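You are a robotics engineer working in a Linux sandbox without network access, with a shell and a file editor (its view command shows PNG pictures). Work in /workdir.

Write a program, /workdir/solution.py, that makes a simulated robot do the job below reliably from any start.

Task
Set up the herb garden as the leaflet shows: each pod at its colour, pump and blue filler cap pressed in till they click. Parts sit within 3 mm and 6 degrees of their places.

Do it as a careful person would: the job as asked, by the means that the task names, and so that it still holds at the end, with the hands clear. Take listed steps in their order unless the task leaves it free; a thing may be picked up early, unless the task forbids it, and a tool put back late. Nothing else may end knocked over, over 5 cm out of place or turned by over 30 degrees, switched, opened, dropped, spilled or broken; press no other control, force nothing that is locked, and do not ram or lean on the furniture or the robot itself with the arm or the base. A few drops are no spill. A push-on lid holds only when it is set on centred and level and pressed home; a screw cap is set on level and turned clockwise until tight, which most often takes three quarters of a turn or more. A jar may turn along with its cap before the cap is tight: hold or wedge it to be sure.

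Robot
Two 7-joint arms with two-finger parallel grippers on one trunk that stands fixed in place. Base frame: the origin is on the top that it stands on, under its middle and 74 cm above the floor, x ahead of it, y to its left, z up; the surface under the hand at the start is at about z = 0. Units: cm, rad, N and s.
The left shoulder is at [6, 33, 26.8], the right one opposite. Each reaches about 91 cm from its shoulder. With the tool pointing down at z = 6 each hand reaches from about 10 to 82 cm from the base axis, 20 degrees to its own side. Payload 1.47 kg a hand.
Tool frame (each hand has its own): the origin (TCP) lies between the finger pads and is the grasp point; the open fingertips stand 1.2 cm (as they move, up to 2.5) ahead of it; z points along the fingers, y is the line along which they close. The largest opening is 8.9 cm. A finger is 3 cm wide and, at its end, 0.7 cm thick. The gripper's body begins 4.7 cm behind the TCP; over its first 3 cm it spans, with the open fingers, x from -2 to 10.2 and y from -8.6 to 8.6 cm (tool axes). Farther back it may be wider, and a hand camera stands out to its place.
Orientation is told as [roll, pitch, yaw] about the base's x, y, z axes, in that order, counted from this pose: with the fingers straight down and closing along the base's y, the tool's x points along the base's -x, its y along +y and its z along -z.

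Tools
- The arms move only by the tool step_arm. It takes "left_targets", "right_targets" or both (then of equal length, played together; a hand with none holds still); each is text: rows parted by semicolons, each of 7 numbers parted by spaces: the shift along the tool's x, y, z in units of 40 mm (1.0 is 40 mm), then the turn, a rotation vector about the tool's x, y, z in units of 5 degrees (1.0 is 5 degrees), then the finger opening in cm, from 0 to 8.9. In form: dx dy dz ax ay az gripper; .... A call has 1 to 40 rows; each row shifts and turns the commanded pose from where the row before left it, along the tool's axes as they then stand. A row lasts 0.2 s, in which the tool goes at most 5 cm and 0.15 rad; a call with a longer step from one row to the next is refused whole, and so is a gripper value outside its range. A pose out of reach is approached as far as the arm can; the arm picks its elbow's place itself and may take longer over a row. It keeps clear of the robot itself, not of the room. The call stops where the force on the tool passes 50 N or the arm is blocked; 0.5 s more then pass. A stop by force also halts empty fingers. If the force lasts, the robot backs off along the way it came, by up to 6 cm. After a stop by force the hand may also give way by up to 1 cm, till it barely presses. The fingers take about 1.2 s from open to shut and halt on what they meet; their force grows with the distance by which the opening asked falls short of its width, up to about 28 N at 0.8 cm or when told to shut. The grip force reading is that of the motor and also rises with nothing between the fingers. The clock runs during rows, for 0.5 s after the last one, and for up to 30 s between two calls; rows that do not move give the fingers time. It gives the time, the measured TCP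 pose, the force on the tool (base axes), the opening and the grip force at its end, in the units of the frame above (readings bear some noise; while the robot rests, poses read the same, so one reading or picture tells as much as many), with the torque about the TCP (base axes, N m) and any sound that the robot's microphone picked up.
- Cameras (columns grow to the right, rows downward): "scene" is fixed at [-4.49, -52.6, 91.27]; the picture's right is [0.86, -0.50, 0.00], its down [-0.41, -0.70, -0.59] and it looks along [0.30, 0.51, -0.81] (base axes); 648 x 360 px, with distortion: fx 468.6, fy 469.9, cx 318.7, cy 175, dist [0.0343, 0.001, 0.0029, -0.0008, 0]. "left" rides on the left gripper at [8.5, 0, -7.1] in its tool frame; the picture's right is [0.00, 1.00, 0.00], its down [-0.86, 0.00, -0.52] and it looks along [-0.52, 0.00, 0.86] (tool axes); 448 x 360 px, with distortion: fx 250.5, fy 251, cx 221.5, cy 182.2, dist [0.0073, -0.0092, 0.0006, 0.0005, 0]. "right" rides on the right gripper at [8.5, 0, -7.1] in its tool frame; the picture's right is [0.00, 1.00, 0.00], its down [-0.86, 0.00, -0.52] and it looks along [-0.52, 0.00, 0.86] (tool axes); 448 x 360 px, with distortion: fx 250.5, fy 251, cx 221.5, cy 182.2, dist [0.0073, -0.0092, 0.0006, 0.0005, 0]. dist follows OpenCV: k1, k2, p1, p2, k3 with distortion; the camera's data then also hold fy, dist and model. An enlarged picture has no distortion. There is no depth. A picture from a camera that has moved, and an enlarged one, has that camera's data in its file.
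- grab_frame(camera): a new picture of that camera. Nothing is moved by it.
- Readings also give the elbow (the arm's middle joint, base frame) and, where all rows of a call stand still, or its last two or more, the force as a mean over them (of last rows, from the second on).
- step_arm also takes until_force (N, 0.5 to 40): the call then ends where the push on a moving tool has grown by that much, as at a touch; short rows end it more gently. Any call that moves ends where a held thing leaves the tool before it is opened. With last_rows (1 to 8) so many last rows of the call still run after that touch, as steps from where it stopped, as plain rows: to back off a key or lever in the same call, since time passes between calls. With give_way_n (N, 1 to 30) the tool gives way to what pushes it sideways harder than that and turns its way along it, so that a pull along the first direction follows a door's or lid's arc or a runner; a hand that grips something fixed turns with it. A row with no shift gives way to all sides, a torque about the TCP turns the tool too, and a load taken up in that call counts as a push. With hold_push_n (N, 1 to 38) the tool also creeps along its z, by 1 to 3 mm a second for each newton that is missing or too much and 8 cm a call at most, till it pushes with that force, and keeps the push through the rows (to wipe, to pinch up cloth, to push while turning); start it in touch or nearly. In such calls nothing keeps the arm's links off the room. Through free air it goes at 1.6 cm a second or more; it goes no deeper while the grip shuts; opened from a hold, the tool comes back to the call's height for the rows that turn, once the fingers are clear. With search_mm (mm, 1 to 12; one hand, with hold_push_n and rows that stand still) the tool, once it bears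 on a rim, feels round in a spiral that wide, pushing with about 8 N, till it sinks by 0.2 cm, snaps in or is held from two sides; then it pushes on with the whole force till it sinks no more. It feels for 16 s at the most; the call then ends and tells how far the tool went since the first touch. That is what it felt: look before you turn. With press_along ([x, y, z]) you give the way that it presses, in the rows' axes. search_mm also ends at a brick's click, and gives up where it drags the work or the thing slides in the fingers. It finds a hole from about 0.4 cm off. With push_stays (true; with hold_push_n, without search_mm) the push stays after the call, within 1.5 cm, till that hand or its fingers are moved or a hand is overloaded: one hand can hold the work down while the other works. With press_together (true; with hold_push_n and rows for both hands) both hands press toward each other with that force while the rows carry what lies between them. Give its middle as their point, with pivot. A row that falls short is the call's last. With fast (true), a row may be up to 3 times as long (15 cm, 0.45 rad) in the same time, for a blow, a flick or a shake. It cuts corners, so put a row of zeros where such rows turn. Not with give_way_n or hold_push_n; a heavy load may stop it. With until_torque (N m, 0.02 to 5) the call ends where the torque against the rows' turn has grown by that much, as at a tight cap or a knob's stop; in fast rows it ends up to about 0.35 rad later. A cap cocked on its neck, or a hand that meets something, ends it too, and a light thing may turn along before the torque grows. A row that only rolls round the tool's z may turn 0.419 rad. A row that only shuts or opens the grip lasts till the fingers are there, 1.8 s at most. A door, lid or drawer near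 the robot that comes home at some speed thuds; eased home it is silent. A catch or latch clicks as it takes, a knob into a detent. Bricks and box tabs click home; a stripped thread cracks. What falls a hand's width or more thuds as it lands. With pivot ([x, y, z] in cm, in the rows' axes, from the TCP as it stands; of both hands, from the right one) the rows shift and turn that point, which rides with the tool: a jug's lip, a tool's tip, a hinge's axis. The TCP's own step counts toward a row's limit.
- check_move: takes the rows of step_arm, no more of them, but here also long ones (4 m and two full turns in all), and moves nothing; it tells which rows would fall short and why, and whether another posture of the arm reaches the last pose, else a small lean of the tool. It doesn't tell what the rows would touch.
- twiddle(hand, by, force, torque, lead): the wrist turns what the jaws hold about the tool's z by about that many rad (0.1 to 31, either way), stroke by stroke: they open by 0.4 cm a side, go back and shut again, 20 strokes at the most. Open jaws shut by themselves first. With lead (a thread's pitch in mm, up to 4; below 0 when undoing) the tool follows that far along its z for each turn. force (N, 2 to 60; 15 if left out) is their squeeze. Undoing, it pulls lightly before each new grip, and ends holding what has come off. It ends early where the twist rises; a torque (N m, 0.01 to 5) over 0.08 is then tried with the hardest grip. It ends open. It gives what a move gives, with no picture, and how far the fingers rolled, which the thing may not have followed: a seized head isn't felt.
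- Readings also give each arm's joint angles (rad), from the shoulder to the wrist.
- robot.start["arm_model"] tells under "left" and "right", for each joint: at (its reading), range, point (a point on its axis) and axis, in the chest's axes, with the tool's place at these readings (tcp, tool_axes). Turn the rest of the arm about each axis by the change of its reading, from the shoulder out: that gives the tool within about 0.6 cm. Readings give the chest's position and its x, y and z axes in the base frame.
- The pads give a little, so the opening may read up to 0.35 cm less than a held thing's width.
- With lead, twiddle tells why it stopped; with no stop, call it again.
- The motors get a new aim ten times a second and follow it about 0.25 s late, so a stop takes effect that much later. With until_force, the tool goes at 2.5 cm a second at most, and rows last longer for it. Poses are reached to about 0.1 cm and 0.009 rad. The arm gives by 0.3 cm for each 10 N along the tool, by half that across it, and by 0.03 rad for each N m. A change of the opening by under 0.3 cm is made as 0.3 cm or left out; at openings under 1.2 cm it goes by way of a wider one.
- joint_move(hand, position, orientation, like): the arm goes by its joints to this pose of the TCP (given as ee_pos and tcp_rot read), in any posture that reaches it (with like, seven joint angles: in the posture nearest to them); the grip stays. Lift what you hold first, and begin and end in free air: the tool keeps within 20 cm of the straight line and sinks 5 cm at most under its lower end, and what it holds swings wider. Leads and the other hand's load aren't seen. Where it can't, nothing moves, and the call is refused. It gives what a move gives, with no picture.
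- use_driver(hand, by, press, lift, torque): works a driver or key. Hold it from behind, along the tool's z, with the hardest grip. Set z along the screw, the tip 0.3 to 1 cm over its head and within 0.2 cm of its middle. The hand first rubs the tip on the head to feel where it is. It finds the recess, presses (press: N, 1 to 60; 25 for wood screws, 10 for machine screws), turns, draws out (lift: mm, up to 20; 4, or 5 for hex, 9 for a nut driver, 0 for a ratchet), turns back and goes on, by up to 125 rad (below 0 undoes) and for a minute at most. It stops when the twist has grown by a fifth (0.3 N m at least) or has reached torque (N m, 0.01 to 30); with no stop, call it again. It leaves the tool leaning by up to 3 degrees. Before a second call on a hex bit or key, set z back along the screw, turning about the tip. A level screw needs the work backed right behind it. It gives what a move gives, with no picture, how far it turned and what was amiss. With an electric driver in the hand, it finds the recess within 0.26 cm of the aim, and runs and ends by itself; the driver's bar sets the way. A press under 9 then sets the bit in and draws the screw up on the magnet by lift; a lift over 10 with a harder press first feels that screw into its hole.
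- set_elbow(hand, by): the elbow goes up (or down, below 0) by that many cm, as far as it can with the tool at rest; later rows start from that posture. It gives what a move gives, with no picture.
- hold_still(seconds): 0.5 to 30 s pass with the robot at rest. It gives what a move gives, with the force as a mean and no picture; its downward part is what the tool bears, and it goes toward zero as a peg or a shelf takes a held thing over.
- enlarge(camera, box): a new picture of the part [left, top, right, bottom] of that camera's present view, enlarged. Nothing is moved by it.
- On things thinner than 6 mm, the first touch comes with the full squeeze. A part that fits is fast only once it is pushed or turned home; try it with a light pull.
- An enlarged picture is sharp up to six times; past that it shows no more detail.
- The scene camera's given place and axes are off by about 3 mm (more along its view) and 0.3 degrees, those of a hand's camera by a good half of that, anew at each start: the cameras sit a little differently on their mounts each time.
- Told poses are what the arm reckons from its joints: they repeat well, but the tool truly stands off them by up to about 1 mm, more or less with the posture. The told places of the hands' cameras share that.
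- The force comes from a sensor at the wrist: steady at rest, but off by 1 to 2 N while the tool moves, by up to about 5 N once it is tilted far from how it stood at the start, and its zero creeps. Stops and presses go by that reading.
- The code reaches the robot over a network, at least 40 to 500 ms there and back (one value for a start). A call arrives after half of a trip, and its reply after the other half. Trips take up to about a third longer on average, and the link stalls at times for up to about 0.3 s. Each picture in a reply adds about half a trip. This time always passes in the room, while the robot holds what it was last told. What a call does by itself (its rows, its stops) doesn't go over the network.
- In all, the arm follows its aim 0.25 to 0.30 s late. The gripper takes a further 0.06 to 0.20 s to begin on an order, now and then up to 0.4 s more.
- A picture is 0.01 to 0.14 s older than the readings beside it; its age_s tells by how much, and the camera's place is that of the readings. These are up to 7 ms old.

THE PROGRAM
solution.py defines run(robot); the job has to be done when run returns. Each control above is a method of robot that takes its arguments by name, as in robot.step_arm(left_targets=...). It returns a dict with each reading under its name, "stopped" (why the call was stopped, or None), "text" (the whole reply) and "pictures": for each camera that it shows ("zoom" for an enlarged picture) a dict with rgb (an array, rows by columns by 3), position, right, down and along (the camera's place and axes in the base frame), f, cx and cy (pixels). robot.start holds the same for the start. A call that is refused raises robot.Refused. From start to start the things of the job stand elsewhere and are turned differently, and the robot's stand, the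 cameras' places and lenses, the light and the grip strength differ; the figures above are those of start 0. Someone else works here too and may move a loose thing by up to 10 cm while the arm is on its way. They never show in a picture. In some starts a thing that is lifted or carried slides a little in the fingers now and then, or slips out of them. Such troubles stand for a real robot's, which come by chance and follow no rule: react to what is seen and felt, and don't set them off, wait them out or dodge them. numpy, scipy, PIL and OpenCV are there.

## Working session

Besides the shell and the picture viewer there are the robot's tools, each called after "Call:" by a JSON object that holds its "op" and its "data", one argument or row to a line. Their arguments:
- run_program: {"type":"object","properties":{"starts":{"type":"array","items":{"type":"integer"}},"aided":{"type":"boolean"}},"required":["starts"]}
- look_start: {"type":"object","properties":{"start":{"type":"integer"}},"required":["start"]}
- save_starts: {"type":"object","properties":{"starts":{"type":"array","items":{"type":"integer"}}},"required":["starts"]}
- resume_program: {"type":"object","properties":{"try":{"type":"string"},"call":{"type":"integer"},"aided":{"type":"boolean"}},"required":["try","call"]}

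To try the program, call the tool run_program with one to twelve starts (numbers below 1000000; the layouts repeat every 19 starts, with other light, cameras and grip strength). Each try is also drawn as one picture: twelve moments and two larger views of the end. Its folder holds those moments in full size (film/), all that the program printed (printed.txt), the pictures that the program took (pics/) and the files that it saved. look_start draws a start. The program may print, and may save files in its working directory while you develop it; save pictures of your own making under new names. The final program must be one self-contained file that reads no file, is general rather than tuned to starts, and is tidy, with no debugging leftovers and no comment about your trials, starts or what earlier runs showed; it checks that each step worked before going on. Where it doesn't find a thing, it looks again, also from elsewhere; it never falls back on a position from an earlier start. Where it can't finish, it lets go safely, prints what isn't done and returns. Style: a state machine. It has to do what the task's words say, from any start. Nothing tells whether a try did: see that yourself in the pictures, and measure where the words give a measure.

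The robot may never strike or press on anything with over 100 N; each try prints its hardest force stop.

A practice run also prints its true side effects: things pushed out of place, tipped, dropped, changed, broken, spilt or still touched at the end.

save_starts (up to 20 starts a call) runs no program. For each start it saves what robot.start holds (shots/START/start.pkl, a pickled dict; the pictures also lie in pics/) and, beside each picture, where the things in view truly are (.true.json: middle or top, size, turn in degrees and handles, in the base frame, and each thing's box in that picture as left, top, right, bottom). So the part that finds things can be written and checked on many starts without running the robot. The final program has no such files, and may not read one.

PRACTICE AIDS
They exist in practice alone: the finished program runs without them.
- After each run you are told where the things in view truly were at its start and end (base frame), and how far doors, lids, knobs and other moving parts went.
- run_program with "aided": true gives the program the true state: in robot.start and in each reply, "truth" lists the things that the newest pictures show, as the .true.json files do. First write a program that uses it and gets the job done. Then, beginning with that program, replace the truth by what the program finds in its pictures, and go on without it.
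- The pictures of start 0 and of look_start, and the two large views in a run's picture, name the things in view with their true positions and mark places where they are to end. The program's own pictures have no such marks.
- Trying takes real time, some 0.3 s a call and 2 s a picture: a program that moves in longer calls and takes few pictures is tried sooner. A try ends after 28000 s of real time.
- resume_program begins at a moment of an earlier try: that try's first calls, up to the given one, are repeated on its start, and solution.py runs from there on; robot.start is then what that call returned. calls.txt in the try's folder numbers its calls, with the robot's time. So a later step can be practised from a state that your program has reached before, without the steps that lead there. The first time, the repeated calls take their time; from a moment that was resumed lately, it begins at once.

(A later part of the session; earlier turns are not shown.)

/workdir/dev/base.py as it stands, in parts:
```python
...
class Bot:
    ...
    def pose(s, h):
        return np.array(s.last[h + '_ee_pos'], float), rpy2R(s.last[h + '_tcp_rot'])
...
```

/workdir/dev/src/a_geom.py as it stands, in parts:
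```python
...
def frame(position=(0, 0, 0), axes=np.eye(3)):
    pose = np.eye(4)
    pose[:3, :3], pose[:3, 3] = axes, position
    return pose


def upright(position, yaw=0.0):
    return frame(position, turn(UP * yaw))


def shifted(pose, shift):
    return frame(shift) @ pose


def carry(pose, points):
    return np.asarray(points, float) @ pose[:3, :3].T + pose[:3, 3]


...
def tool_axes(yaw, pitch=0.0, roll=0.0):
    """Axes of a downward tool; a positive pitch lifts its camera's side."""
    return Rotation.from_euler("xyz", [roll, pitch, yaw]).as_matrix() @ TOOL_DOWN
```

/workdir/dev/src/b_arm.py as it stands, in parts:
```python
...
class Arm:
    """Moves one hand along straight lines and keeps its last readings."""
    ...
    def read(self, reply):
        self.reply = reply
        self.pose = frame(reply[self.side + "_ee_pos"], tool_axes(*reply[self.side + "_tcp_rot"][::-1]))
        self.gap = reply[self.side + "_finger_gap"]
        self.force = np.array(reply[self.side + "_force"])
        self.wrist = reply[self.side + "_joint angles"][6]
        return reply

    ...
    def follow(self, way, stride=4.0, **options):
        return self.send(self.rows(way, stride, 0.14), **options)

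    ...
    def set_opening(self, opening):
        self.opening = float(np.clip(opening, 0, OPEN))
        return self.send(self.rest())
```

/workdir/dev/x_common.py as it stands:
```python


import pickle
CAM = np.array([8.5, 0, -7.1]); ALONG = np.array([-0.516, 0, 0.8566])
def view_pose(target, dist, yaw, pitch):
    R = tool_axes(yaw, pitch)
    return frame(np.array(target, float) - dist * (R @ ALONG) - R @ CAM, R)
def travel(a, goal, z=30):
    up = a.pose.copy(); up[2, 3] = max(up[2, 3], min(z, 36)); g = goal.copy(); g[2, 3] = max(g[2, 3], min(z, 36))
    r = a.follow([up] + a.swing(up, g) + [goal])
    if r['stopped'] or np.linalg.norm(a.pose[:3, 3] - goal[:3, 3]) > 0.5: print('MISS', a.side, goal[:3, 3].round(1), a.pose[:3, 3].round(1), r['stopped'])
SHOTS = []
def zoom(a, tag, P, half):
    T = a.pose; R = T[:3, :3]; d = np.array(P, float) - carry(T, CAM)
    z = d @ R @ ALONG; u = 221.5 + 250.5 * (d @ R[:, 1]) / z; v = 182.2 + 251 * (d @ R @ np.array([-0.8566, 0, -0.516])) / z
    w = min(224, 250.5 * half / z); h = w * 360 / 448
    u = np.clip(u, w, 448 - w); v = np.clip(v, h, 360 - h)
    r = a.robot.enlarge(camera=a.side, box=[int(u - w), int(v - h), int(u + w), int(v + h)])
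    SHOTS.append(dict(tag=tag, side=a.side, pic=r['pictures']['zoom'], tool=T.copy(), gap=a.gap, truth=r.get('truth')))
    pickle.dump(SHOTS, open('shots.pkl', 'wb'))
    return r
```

View /tmp/a.png

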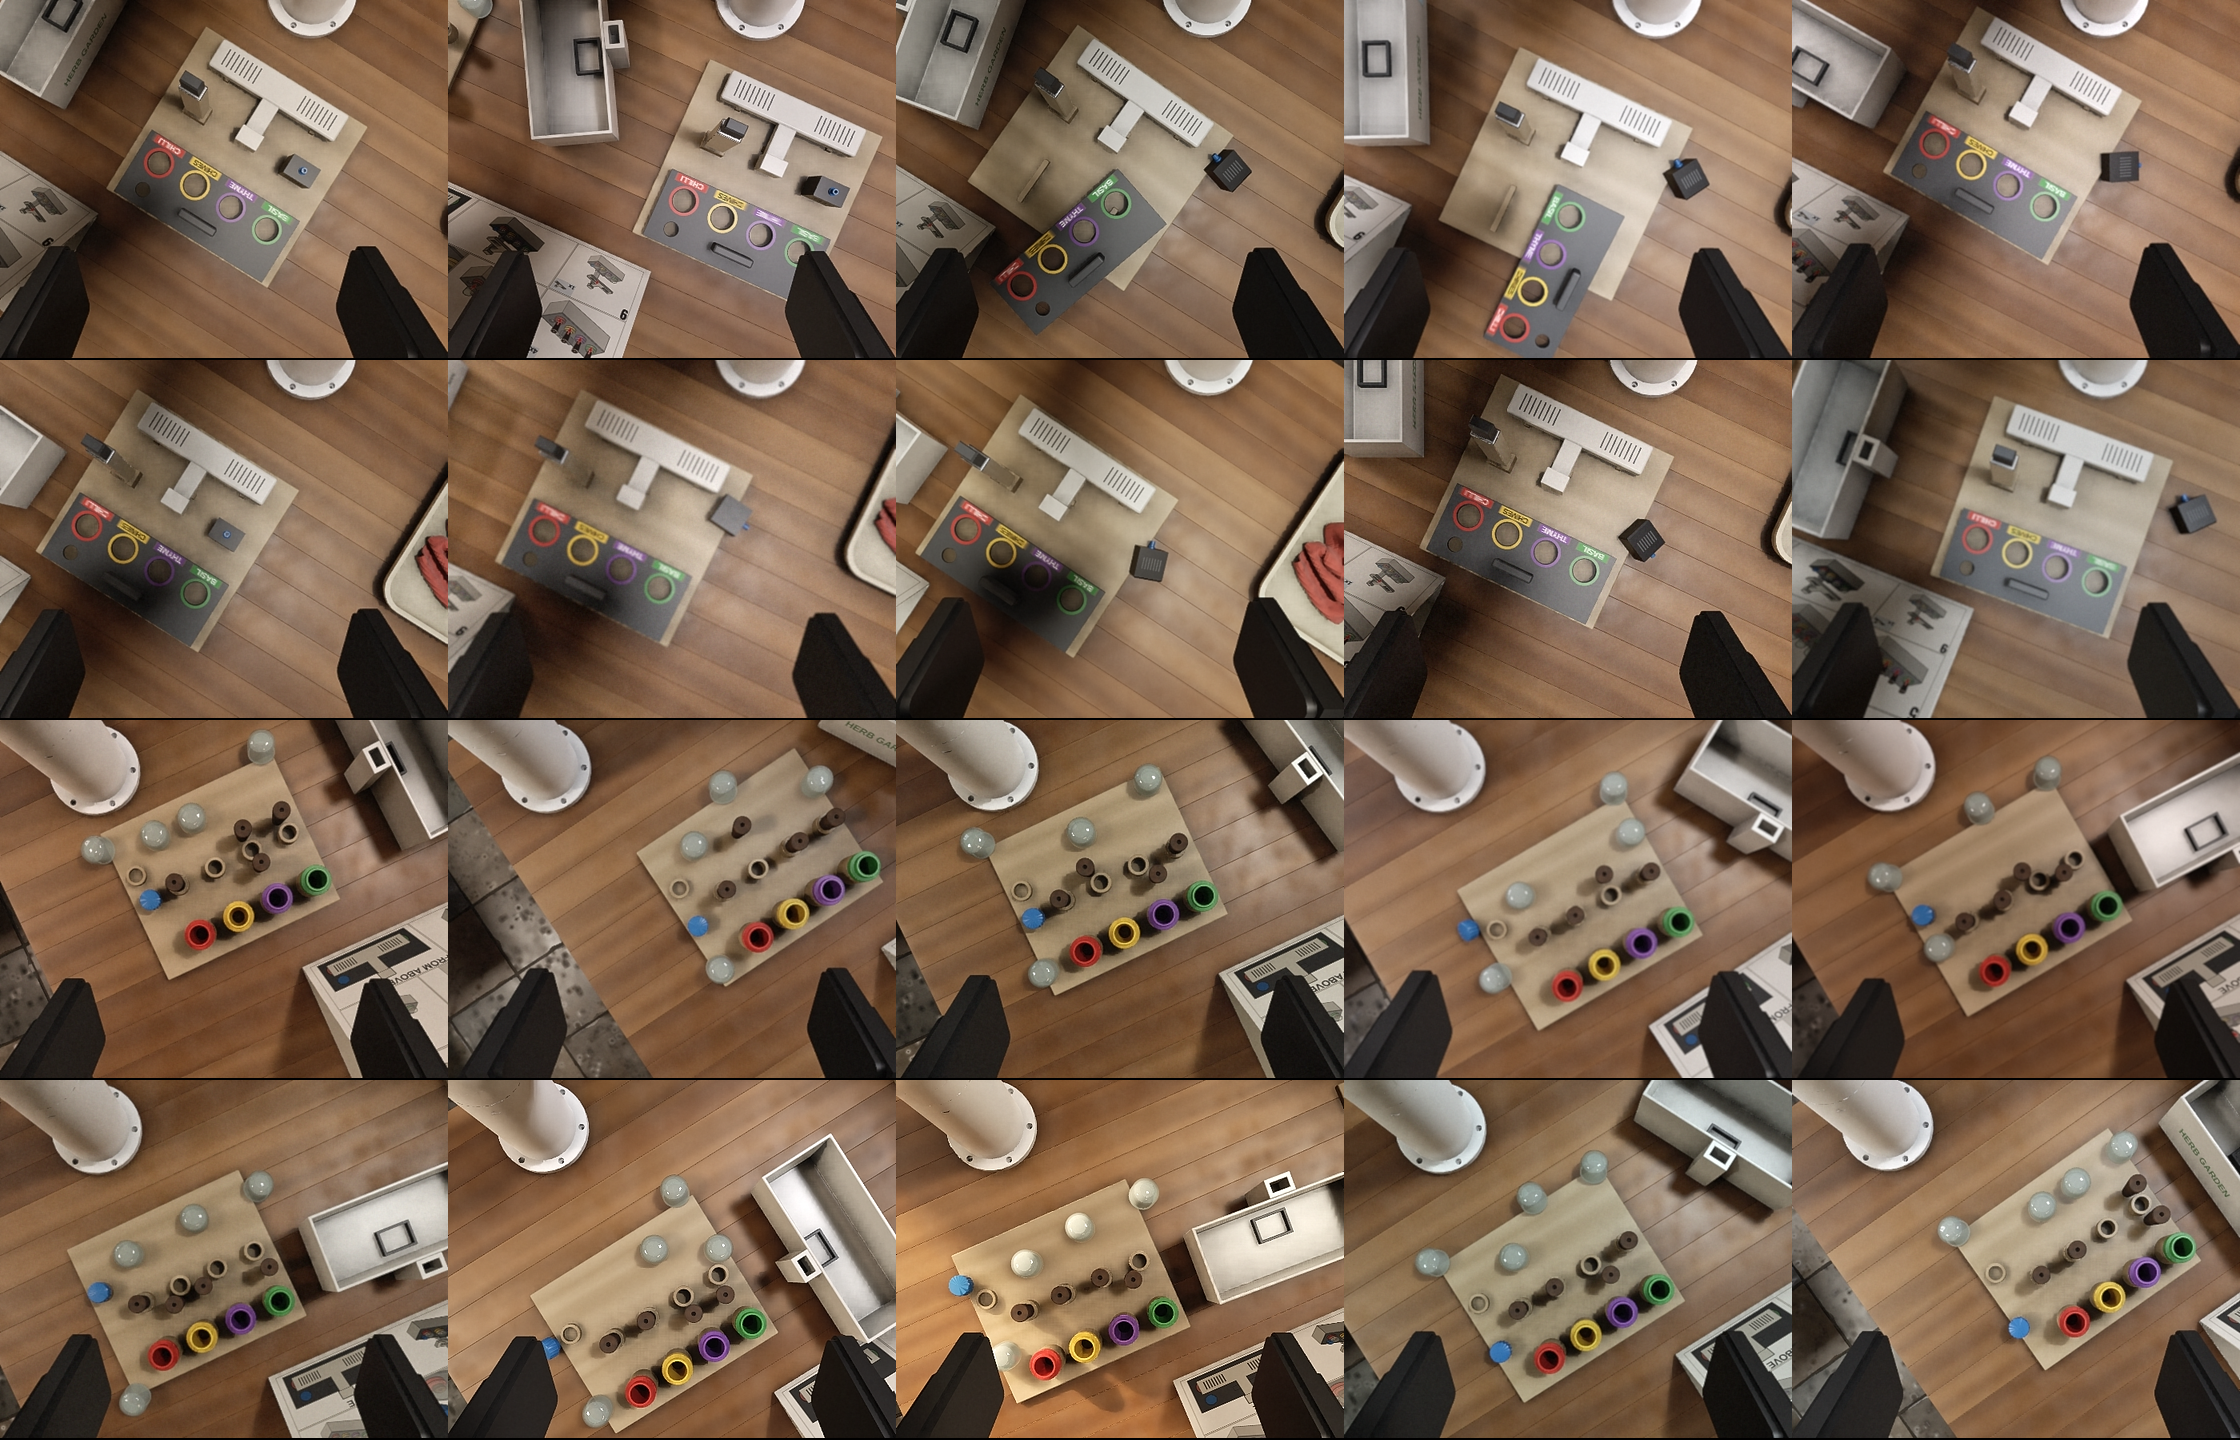

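```bash
cd /workdir
cat > dev/e1.py <<'EOF'
def run(robot):
    L, R = Arm(robot, 'left'), Arm(robot, 'right')
    tr = robot.start['truth']
    def T(n, i=0):
        t = [t for t in tr if n in t['name']][i]; return upright([*t['centre'][:2], 0], np.radians(t['yaw']))
    tank, deck, hood, post = T('tank'), T('deck'), T('hood'), T('post')
    pump = upright([29.7, 37.9, 0], np.radians(-92))
    def top(a, tag, P, half, yaw, d=34, pitch=0.54):
        travel(a, view_pose(P, d, yaw, pitch), 26); zoom(a, tag, P, half)
    travel(R, view_pose([30, -40, 0], 45, -0.8, 0.54), 36)
    top(L, 'tank', carry(tank, [0, 0, 7.2]), 14, 0.0, 30); zoom(L, 'seat', carry(tank, [0, 2.5, 3]), 7)
    top(L, 'tank2', carry(tank, [0, 2, 3]), 9, 0.0, 30, -0.2)
    top(L, 'leaf', [50, 0, 10], 40, 0.0, 42, 0.2)
    top(L, 'deck', carry(deck, [0, 0, 2]), 13, 0.5, 34)
    top(L, 'hood', carry(hood, [0, 0, 3]), 13, 0.8, 36)
    top(L, 'pump', carry(pump, [0, 0, 5]), 4, 1.0, 34)
    top(L, 'post', carry(post, [0, 0, 15]), 3, 1.0, 25)
    top(R, 'pod', carry(T('purple'), [0, 0, 5]), 4, -0.8, 25)
    r = zoom(R, 'board', [27, -30, 1], 22)
    rgb = r['pictures']['zoom']['rgb'].astype(float); pic = r['pictures']['zoom']
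    v, u = np.nonzero(rgb[..., 2] - rgb[..., 0] > 50); u, v = np.median(u), np.median(v)
    d = pic['along'] + pic['right'] * (u - pic['cx']) / pic['f'] + pic['down'] * (v - pic['cy']) / pic['f']
    cap = pic['position'] + d * (2 - pic['position'][2]) / d[2]; print('cap', cap)
    def grab(a, P, yaw, gap, tipz):
        a.opening = gap
        g = frame([P[0], P[1], tipz + 2.45], tool_axes(yaw))
        travel(a, shifted(g, [0, 0, 8]), 26); zoom(a, 'hover', [P[0], P[1], tipz + 1], 6)
        a.follow([g], stride=1.5); a.set_opening(0); print('gap', a.gap, a.force)
        r = a.follow([shifted(g, [0, 0, 8])], stride=1.0); print('lift', r['stopped'], a.force)
        return g
    def back(a, g, gap):
        travel(a, shifted(g, [0, 0, 8]), 26); a.follow([g], stride=1.0); a.set_opening(gap); a.follow([shifted(g, [0, 0, 8])])
    def show(a, o, tag, half, dz, yaws):
        s = a.outward
        for yaw in yaws:
            travel(a, frame([36, s * 16, 30], tool_axes(yaw)), 30)
            zoom(a, 'own_' + tag, carry(a.pose, [0, 0, dz]), 5)
            zoom(o, 'side_' + tag, carry(a.pose, [0, 0, dz]), half); SHOTS[-1]['held'] = a.pose.copy(); SHOTS[-1]['held_gap'] = a.gap
    def watch(o):
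        s = o.outward
        travel(o, view_pose([36, -s * 16, 26], 38, -s * 1.57, -0.85), 30)
    watch(R)
    ty = np.radians(-92)
    for tag, P, yaw, gap, tip, half, dz in (
            ('pump', pump[:3, 3], ty + np.pi / 2 + np.pi, 6, 3.5, 5, 2.5),
            ('post', post[:3, 3], ty + np.pi / 2 + np.pi, 5, 11.5, 11, 5),
            ('hood', carry(hood, [0, 0.5, 0]), ty + np.pi / 2 + np.pi, 5, 1.6, 12, 2),
            ('deck', carry(deck, [0, 2.5, 0]), ty + np.pi, 4, 2.6, 14, 3)):
        g = grab(L, P, yaw, gap, tip); show(L, R, tag, half, dz, (np.pi, np.pi / 2)); back(L, g, gap)
    travel(R, view_pose([30, -40, 0], 45, -0.8, 0.54), 36)
    watch(L)
    dome = [t for t in tr if 'dome' in t['name'] and abs(t['centre'][1] + 29.6) < 1][0]['centre']
    cone = [t for t in tr if 'cone' in t['name'] and abs(t['centre'][1] + 18.6) < 1][0]['centre']
    for tag, P, yaw, gap, tip, half, dz in (
            ('pod', T('purple')[:3, 3], -np.pi / 2, 5.5, 3.9, 4, 3),
            ('cone', cone, -np.pi / 2, 4, 4.0, 4, 3),
            ('dome', dome, -np.pi, 5.5, 1.6, 4, 2),
            ('cap', cap, -np.pi, 4.5, 1.1, 3, 2)):
        g = grab(R, P, yaw, gap, tip); show(R, L, tag, half, dz, (-np.pi, -np.pi / 2)); back(R, g, gap)
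    pickle.dump(SHOTS, open('shots.pkl', 'wb'))
EOF
cat dev/src/a_geom.py dev/src/b_arm.py dev/x_common.py dev/e1.py > solution.py
```

```text
(no output)
```

Call:
{"op": "run_program", "data": {
  "starts": [12],
  "aided": true
}}

```text
start 12: the program ran to its end; ended at 239 s after 142 calls; force stops 0; side effects: none; picture: runs/007_start12/film.png
truly, at the start (base frame, cm): herb garden tank middle [36.3, 1.4, 3.6], turned -88.0 degrees; garden deck middle [40.0, 29.6, 2.8], turned -92.0 degrees; green basil pod middle [36.5, -18.8, 3.1], turned -92.0 degrees; seeded peat cone middle [29.0, -18.6, 3.1], turned -92.0 degrees; purple thyme pod middle [36.4, -24.4, 3.1], turned -92.0 degrees; seeded peat cone middle [28.9, -24.2, 3.1], turned -92.0 degrees; sprouting dome middle [18.9, -22.2, 2.3], turned 48.0 degrees; yellow chives pod middle [36.2, -30.0, 3.1], turned -92.0 degrees; seeded peat cone middle [25.8, -30.0, 3.1], turned -172.0 degrees; sprouting dome middle [21.2, -29.6, 2.3], turned -92.0 degrees; red chilli pod middle [36.0, -35.6, 3.1], turned -92.0 degrees; seeded peat cone middle [28.5, -35.4, 3.1], turned -92.0 degrees; sprouting dome middle [21.0, -35.2, 2.3], turned -92.0 degrees; lamp post middle [29.3, 21.9, 8.0], turned -92.0 degrees; grow lamp hood middle [24.9, 30.1, 3.0], turned -92.0 degrees; garden pump middle [29.7, 37.9, 3.4], turned -92.0 degrees
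truly, at the end (base frame, cm): herb garden tank middle [36.3, 1.4, 3.6], turned -88.0 degrees; garden deck middle [40.1, 29.6, 2.8], turned -92.0 degrees; green basil pod middle [36.6, -18.8, 3.1], turned -92.0 degrees; seeded peat cone middle [29.2, -18.6, 3.1], turned -97.0 degrees; purple thyme pod middle [36.6, -24.4, 3.1], turned -102.0 degrees; seeded peat cone middle [28.9, -24.2, 3.1], turned -92.0 degrees; sprouting dome middle [19.0, -22.2, 2.3], turned 48.0 degrees; yellow chives pod middle [36.2, -30.0, 3.1], turned -92.0 degrees; seeded peat cone middle [25.9, -30.0, 3.1], turned -172.0 degrees; sprouting dome middle [21.3, -29.5, 2.3], turned -92.0 degrees; red chilli pod middle [36.1, -35.6, 3.1], turned -92.0 degrees; seeded peat cone middle [28.6, -35.4, 3.1], turned -92.0 degrees; sprouting dome middle [21.1, -35.1, 2.3], turned -92.0 degrees; lamp post middle [29.2, 21.9, 8.0], turned -92.0 degrees; grow lamp hood middle [24.9, 30.1, 3.0], turned -92.0 degrees; garden pump middle [29.8, 37.9, 3.4], turned -92.0 degrees
cap [ 27.23096336 -44.17016833   2.        ]
gap 4.02 [0.1 0.2 0.5]
lift None [ 0.2 -0.1 -0.5]
gap 2.81 [-0.1  0.   0.3]
lift None [-0.2  0.1 -0.7]
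gap 2.61 [-0.3  0.2  0.2]
lift None [ 0.1  0.1 -0.9]
gap 1.21 [0.1 0.1 0. ]
lift None [ 0.2 -0.2 -1.3]
gap 4.02 [ 0.3  0.  -0.1]
lift None [ 0.5  0.1 -0.5]
gap 2.3 [ 0.7  0.  -0.1]
lift None [ 0.8  0.  -0.6]
gap 0.0 [ 0.6 -0.1 -0.3]
lift None [ 0.4  0.1 -0.2]
gap 1.99 [ 0.3 -0.4  0. ]
lift None [ 0.5 -0.1 -0.4]
```

```bash
cd /workdir
cat > dev/tools.py <<'EOF'
import pickle, numpy as np, cv2
exec(open('/workdir/dev/src/a_geom.py').read())
def proj(pic, P):
    d = np.asarray(P) - pic['position']
    x, y, z = d @ pic['right'], d @ pic['down'], d @ pic['along']
    return np.stack([pic['cx'] + pic['f'] * x / z, pic['cy'] + pic.get('fy', pic['f']) * y / z], -1)
def rect(pic, o, a, b, ur, vr, s, step=1, gamma=0.7, label=''):
    U, V = np.meshgrid(np.arange(ur[0] * s, ur[1] * s) / s, np.arange(vr[0] * s, vr[1] * s) / s)
    uv = proj(pic, np.asarray(o) + U[..., None] * a + V[..., None] * b).astype(np.float32)
    im = cv2.remap(pic['rgb'], uv[..., 0], uv[..., 1], cv2.INTER_CUBIC)
    im = (255 * (im / 255.) ** gamma).astype(np.uint8); g = im.copy()
    for k in np.arange(np.ceil(ur[0]), ur[1], step): cv2.line(g, (int((k - ur[0]) * s), 0), (int((k - ur[0]) * s), 9999), (0, 255, 0) if k else (255, 0, 0), 1)
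    for k in np.arange(np.ceil(vr[0]), vr[1], step): cv2.line(g, (0, int((k - vr[0]) * s)), (9999, int((k - vr[0]) * s)), (0, 255, 0) if k else (255, 0, 0), 1)
    im = cv2.addWeighted(im, 0.6, g, 0.4, 0); cv2.putText(im, label, (3, 14), 0, 0.5, (255, 255, 0), 1)
    return im
def mont(ims, cols, out='/tmp/a.png', scale=1):
    h = max(i.shape[0] for i in ims); w = max(i.shape[1] for i in ims)
    ims = [cv2.copyMakeBorder(i, 0, h - i.shape[0], 0, w - i.shape[1], 0) for i in ims]
    while len(ims) % cols: ims.append(np.zeros_like(ims[0]))
    im = np.vstack([np.hstack(ims[k:k + cols]) for k in range(0, len(ims), cols)])
    if scale != 1: im = cv2.resize(im, None, fx=scale, fy=scale, interpolation=cv2.INTER_AREA)
    cv2.imwrite(out, im[..., ::-1])
EOF
python3 - <<'EOF'
exec(open('/workdir/dev/tools.py').read())
S=pickle.load(open('/workdir/runs/007_start12/shots.pkl','rb'))
print([(i,s['tag']) for i,s in enumerate(S)])
ims=[]
for s in S:
    if s['tag'].startswith('side') and s['tag'] not in('side_dome',):
        T=s['held']; R=T[:3,:3]
        ax=R[:,0] if abs(R[1,0])<0.5 else R[:,1]
        n=s['tag'][5:]
        ur,vr,sc={'pump':((-4,4),(0,7),50),'post':((-8.5,8.5),(-1,14),23.5),'hood':((-11,11),(-1,7),18),'deck':((-13,13),(-1,7),15.3),'pod':((-3,3),(0.5,6),66),'cone':((-3,3),(0.5,6),66),'cap':((-3,3),(0,5),66)}[n]
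        ims.append(rect(s['pic'],T[:3,3],ax,R[:,2],ur,vr,sc,label=n))
mont(ims,5)
EOF
```

```text
[(0, 'tank'), (1, 'seat'), (2, 'tank2'), (3, 'leaf'), (4, 'deck'), (5, 'hood'), (6, 'pump'), (7, 'post'), (8, 'pod'), (9, 'board'), (10, 'hover'), (11, 'own_pump'), (12, 'side_pump'), (13, 'own_pump'), (14, 'side_pump'), (15, 'hover'), (16, 'own_post'), (17, 'side_post'), (18, 'own_post'), (19, 'side_post'), (20, 'hover'), (21, 'own_hood'), (22, 'side_hood'), (23, 'own_hood'), (24, 'side_hood'), (25, 'hover'), (26, 'own_deck'), (27, 'side_deck'), (28, 'own_deck'), (29, 'side_deck'), (30, 'hover'), (31, 'own_pod'), (32, 'side_pod'), (33, 'own_pod'), (34, 'side_pod'), (35, 'hover'), (36, 'own_cone'), (37, 'side_cone'), (38, 'own_cone'), (39, 'side_cone'), (40, 'hover'), (41, 'own_dome'), (42, 'side_dome'), (43, 'own_dome'), (44, 'side_dome'), (45, 'hover'), (46, 'own_cap'), (47, 'side_cap'), (48, 'own_cap'), (49, 'side_cap')]
```

View /tmp/a.png

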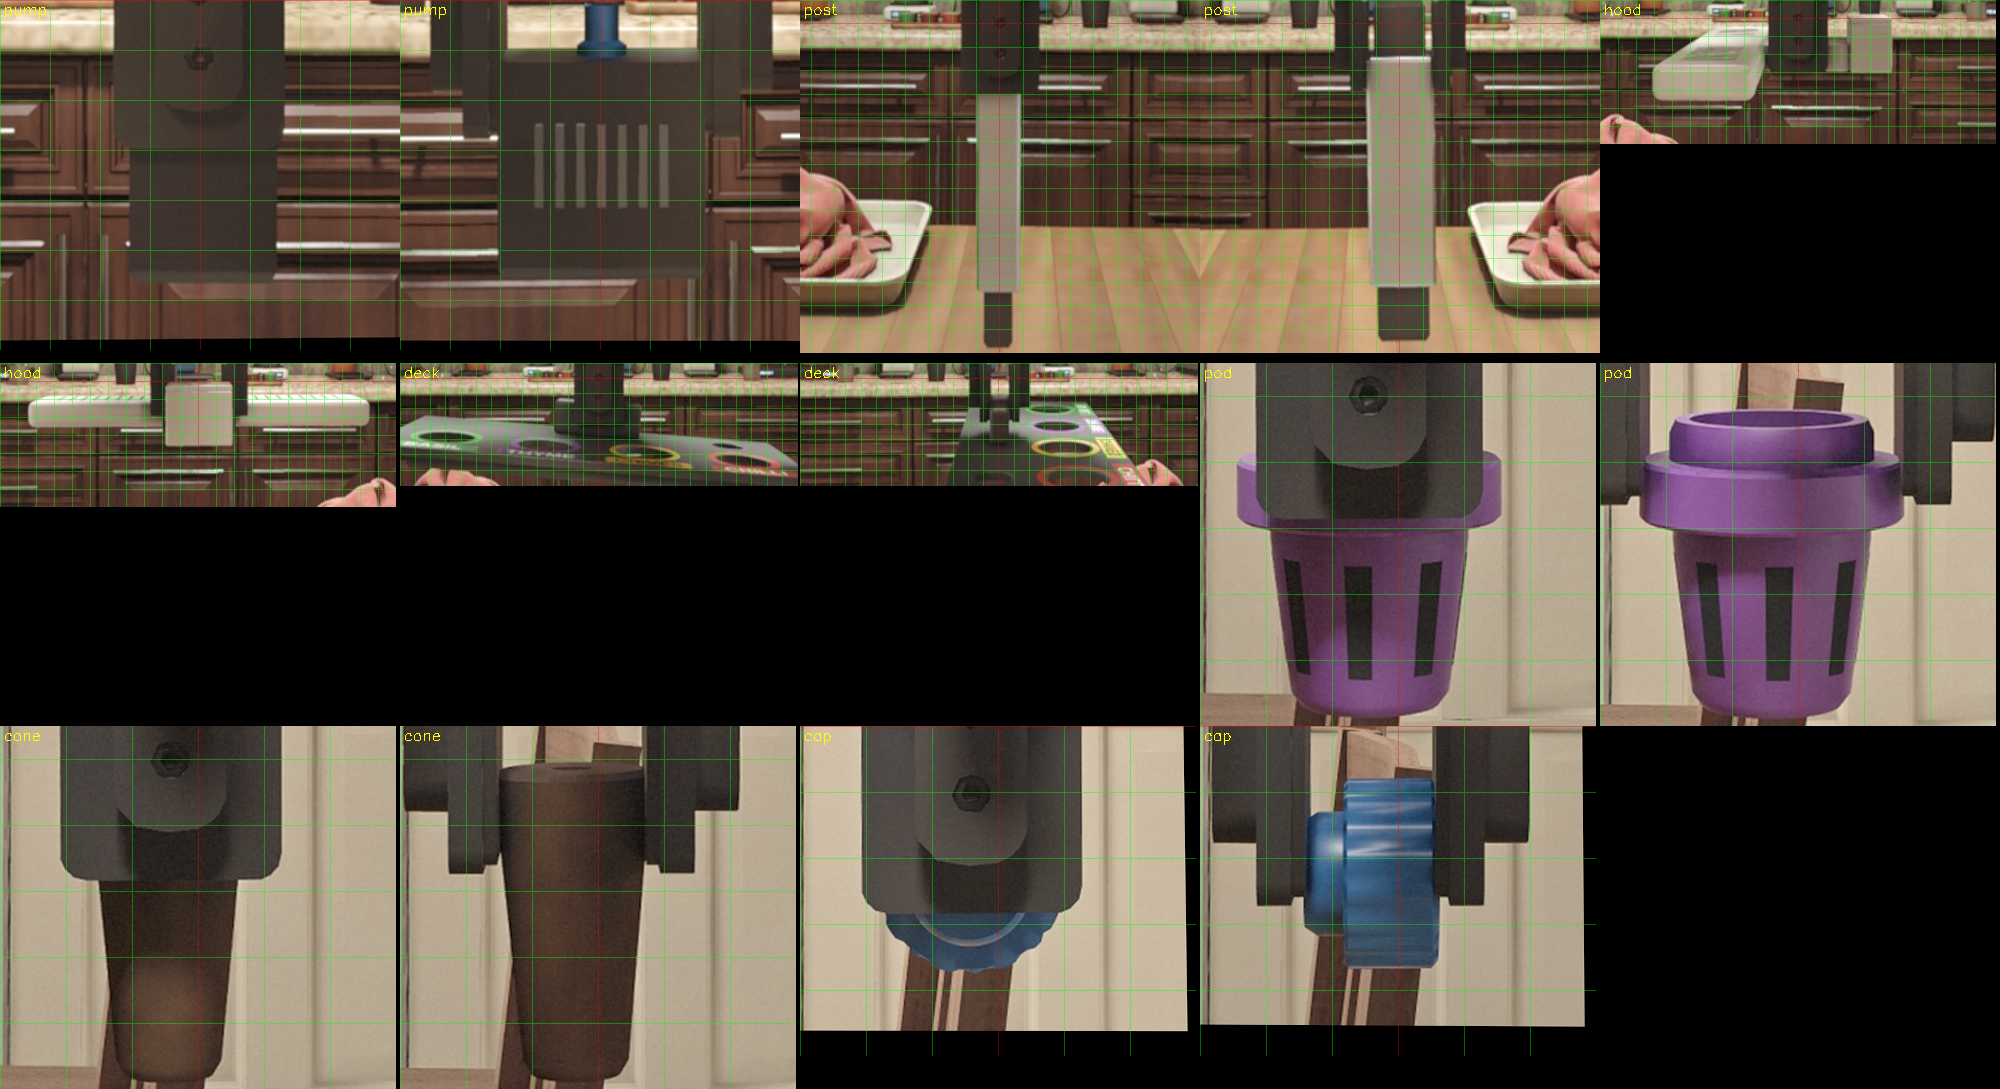

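```bash
cd /workdir; python3 - <<'EOF'
exec(open('/workdir/dev/tools.py').read())
S=pickle.load(open('/workdir/runs/007_start12/shots.pkl','rb'))
ims=[]
for i in [2,3,9,10,11,15,16,20,21,25,26,28,30,31,35,36,40,41,45,46]:
    im=S[i]['pic']['rgb'].copy(); cv2.putText(im,'%d %s'%(i,S[i]['tag']),(3,20),0,0.7,(255,255,0),2); ims.append(im)
mont(ims,5,scale=0.8)
print(S[40]['tool'].round(2))
EOF
cat runs/007_start12/printed.txt | grep -i miss
```

```text
[[  1.     0.    -0.    21.29]
 [  0.    -1.    -0.   -29.55]
 [ -0.     0.    -1.    12.06]
 [  0.     0.     0.     1.  ]]
```

View /tmp/a.png

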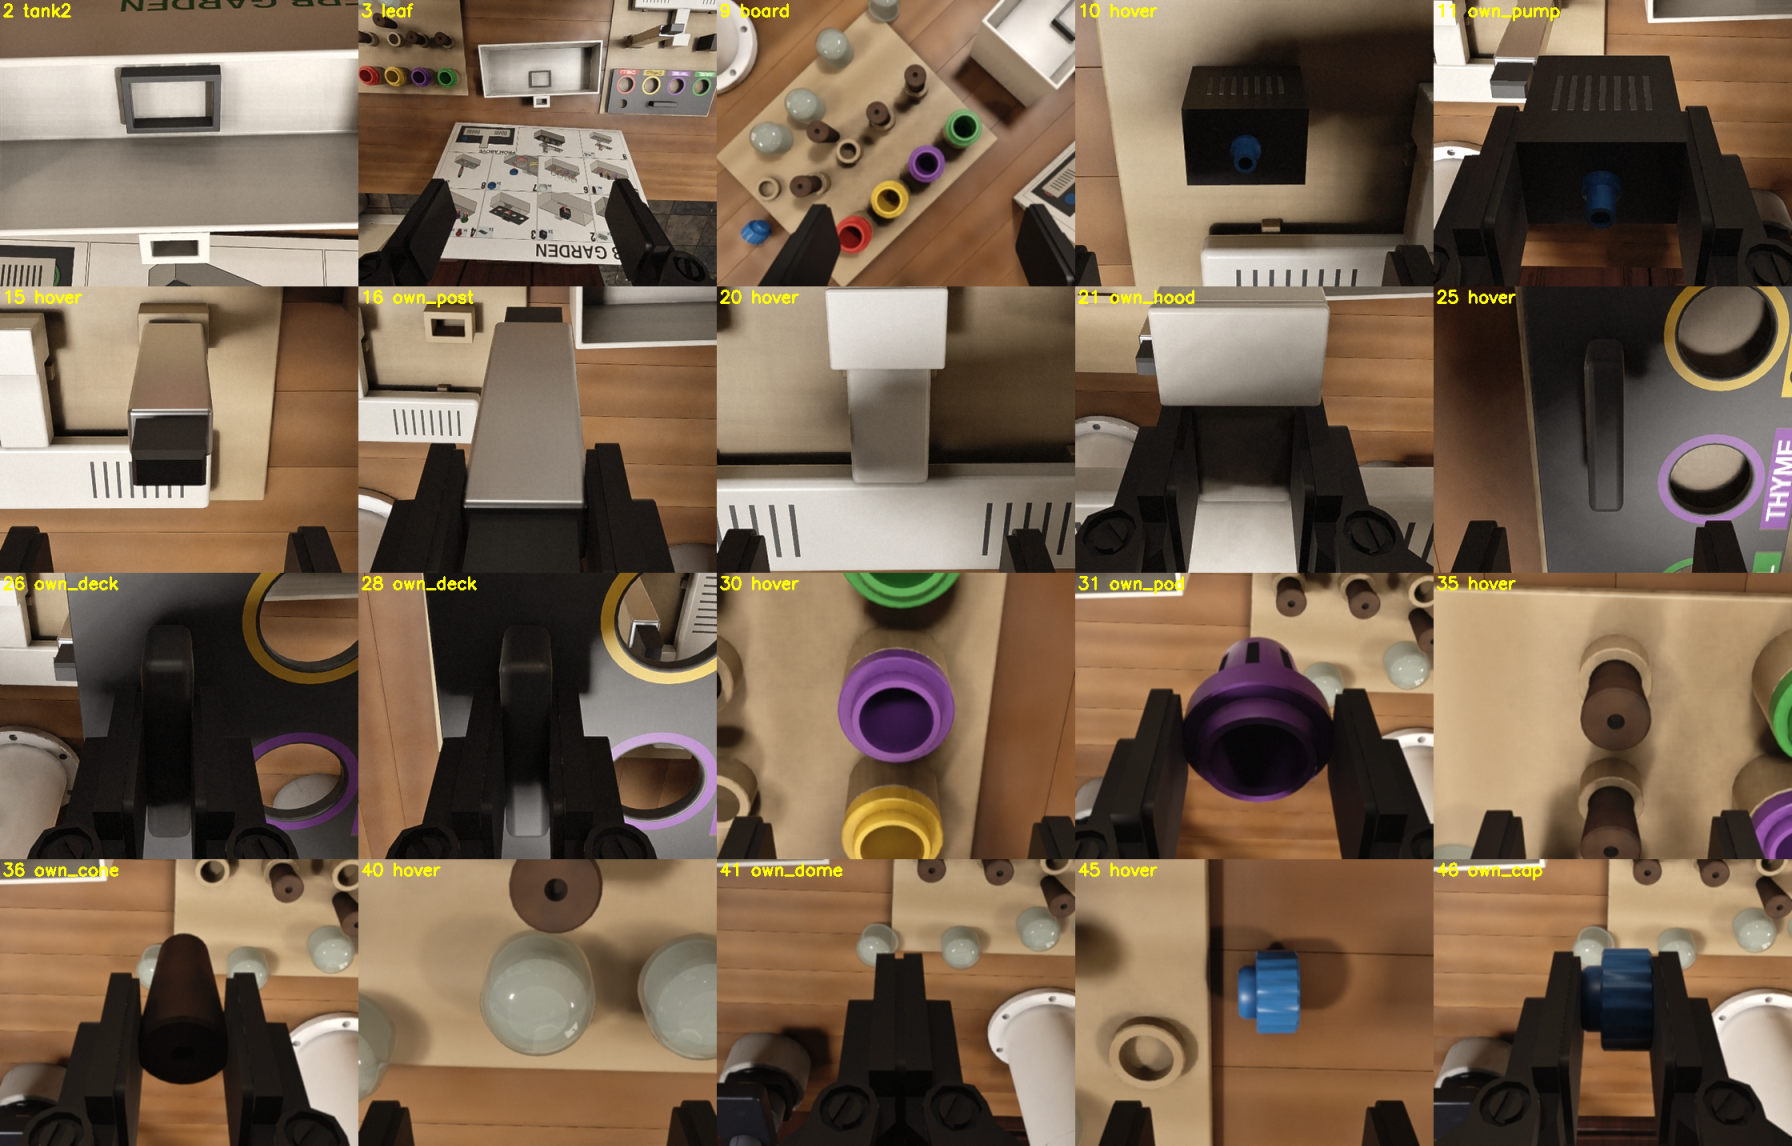

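```bash
cd /workdir
python3 - <<'EOF'
exec(open('/workdir/dev/tools.py').read())
S=pickle.load(open('/workdir/runs/007_start12/shots.pkl','rb'))
def R(i,c,yaw,loc,ur,vr,s,label):
    T=upright([*c,0],np.radians(yaw))
    return rect(S[i]['pic'],carry(T,loc),T[:3,0],-T[:3,1],ur,vr,s,label=label)
a=[R(0,(36.3,1.4),-88,(0,-1.2,7.2),(-13,13),(-8,6),36,'tank rim'),R(4,(40,29.6),-92,(0,0,2.0),(-13,13),(-7,7),36,'deck z2'),
   R(5,(24.9,30.1),-92,(0,0,3.4),(-13,13),(-7,7),36,'hood z3.4'),R(9,(29,-27),-92,(0,0,0.8),(-17,17),(-12,12),21,'board z.8')]
mont(a,2)
b=[R(1,(36.3,1.4),-88,(0,-1.2,7.2),(-4,4),(-9,-3),70,'socket 7.2'),R(1,(36.3,1.4),-88,(0,-1.2,1.2),(-4,4),(-5,1),70,'seat 1.2'),R(8,(36.4,-24.4),-92,(0,0,5.2),(-3,3),(-3,3),70,'pod 5.2')]
mont(b,3,'/tmp/b.png')
EOF
```

```text
(no output)
```

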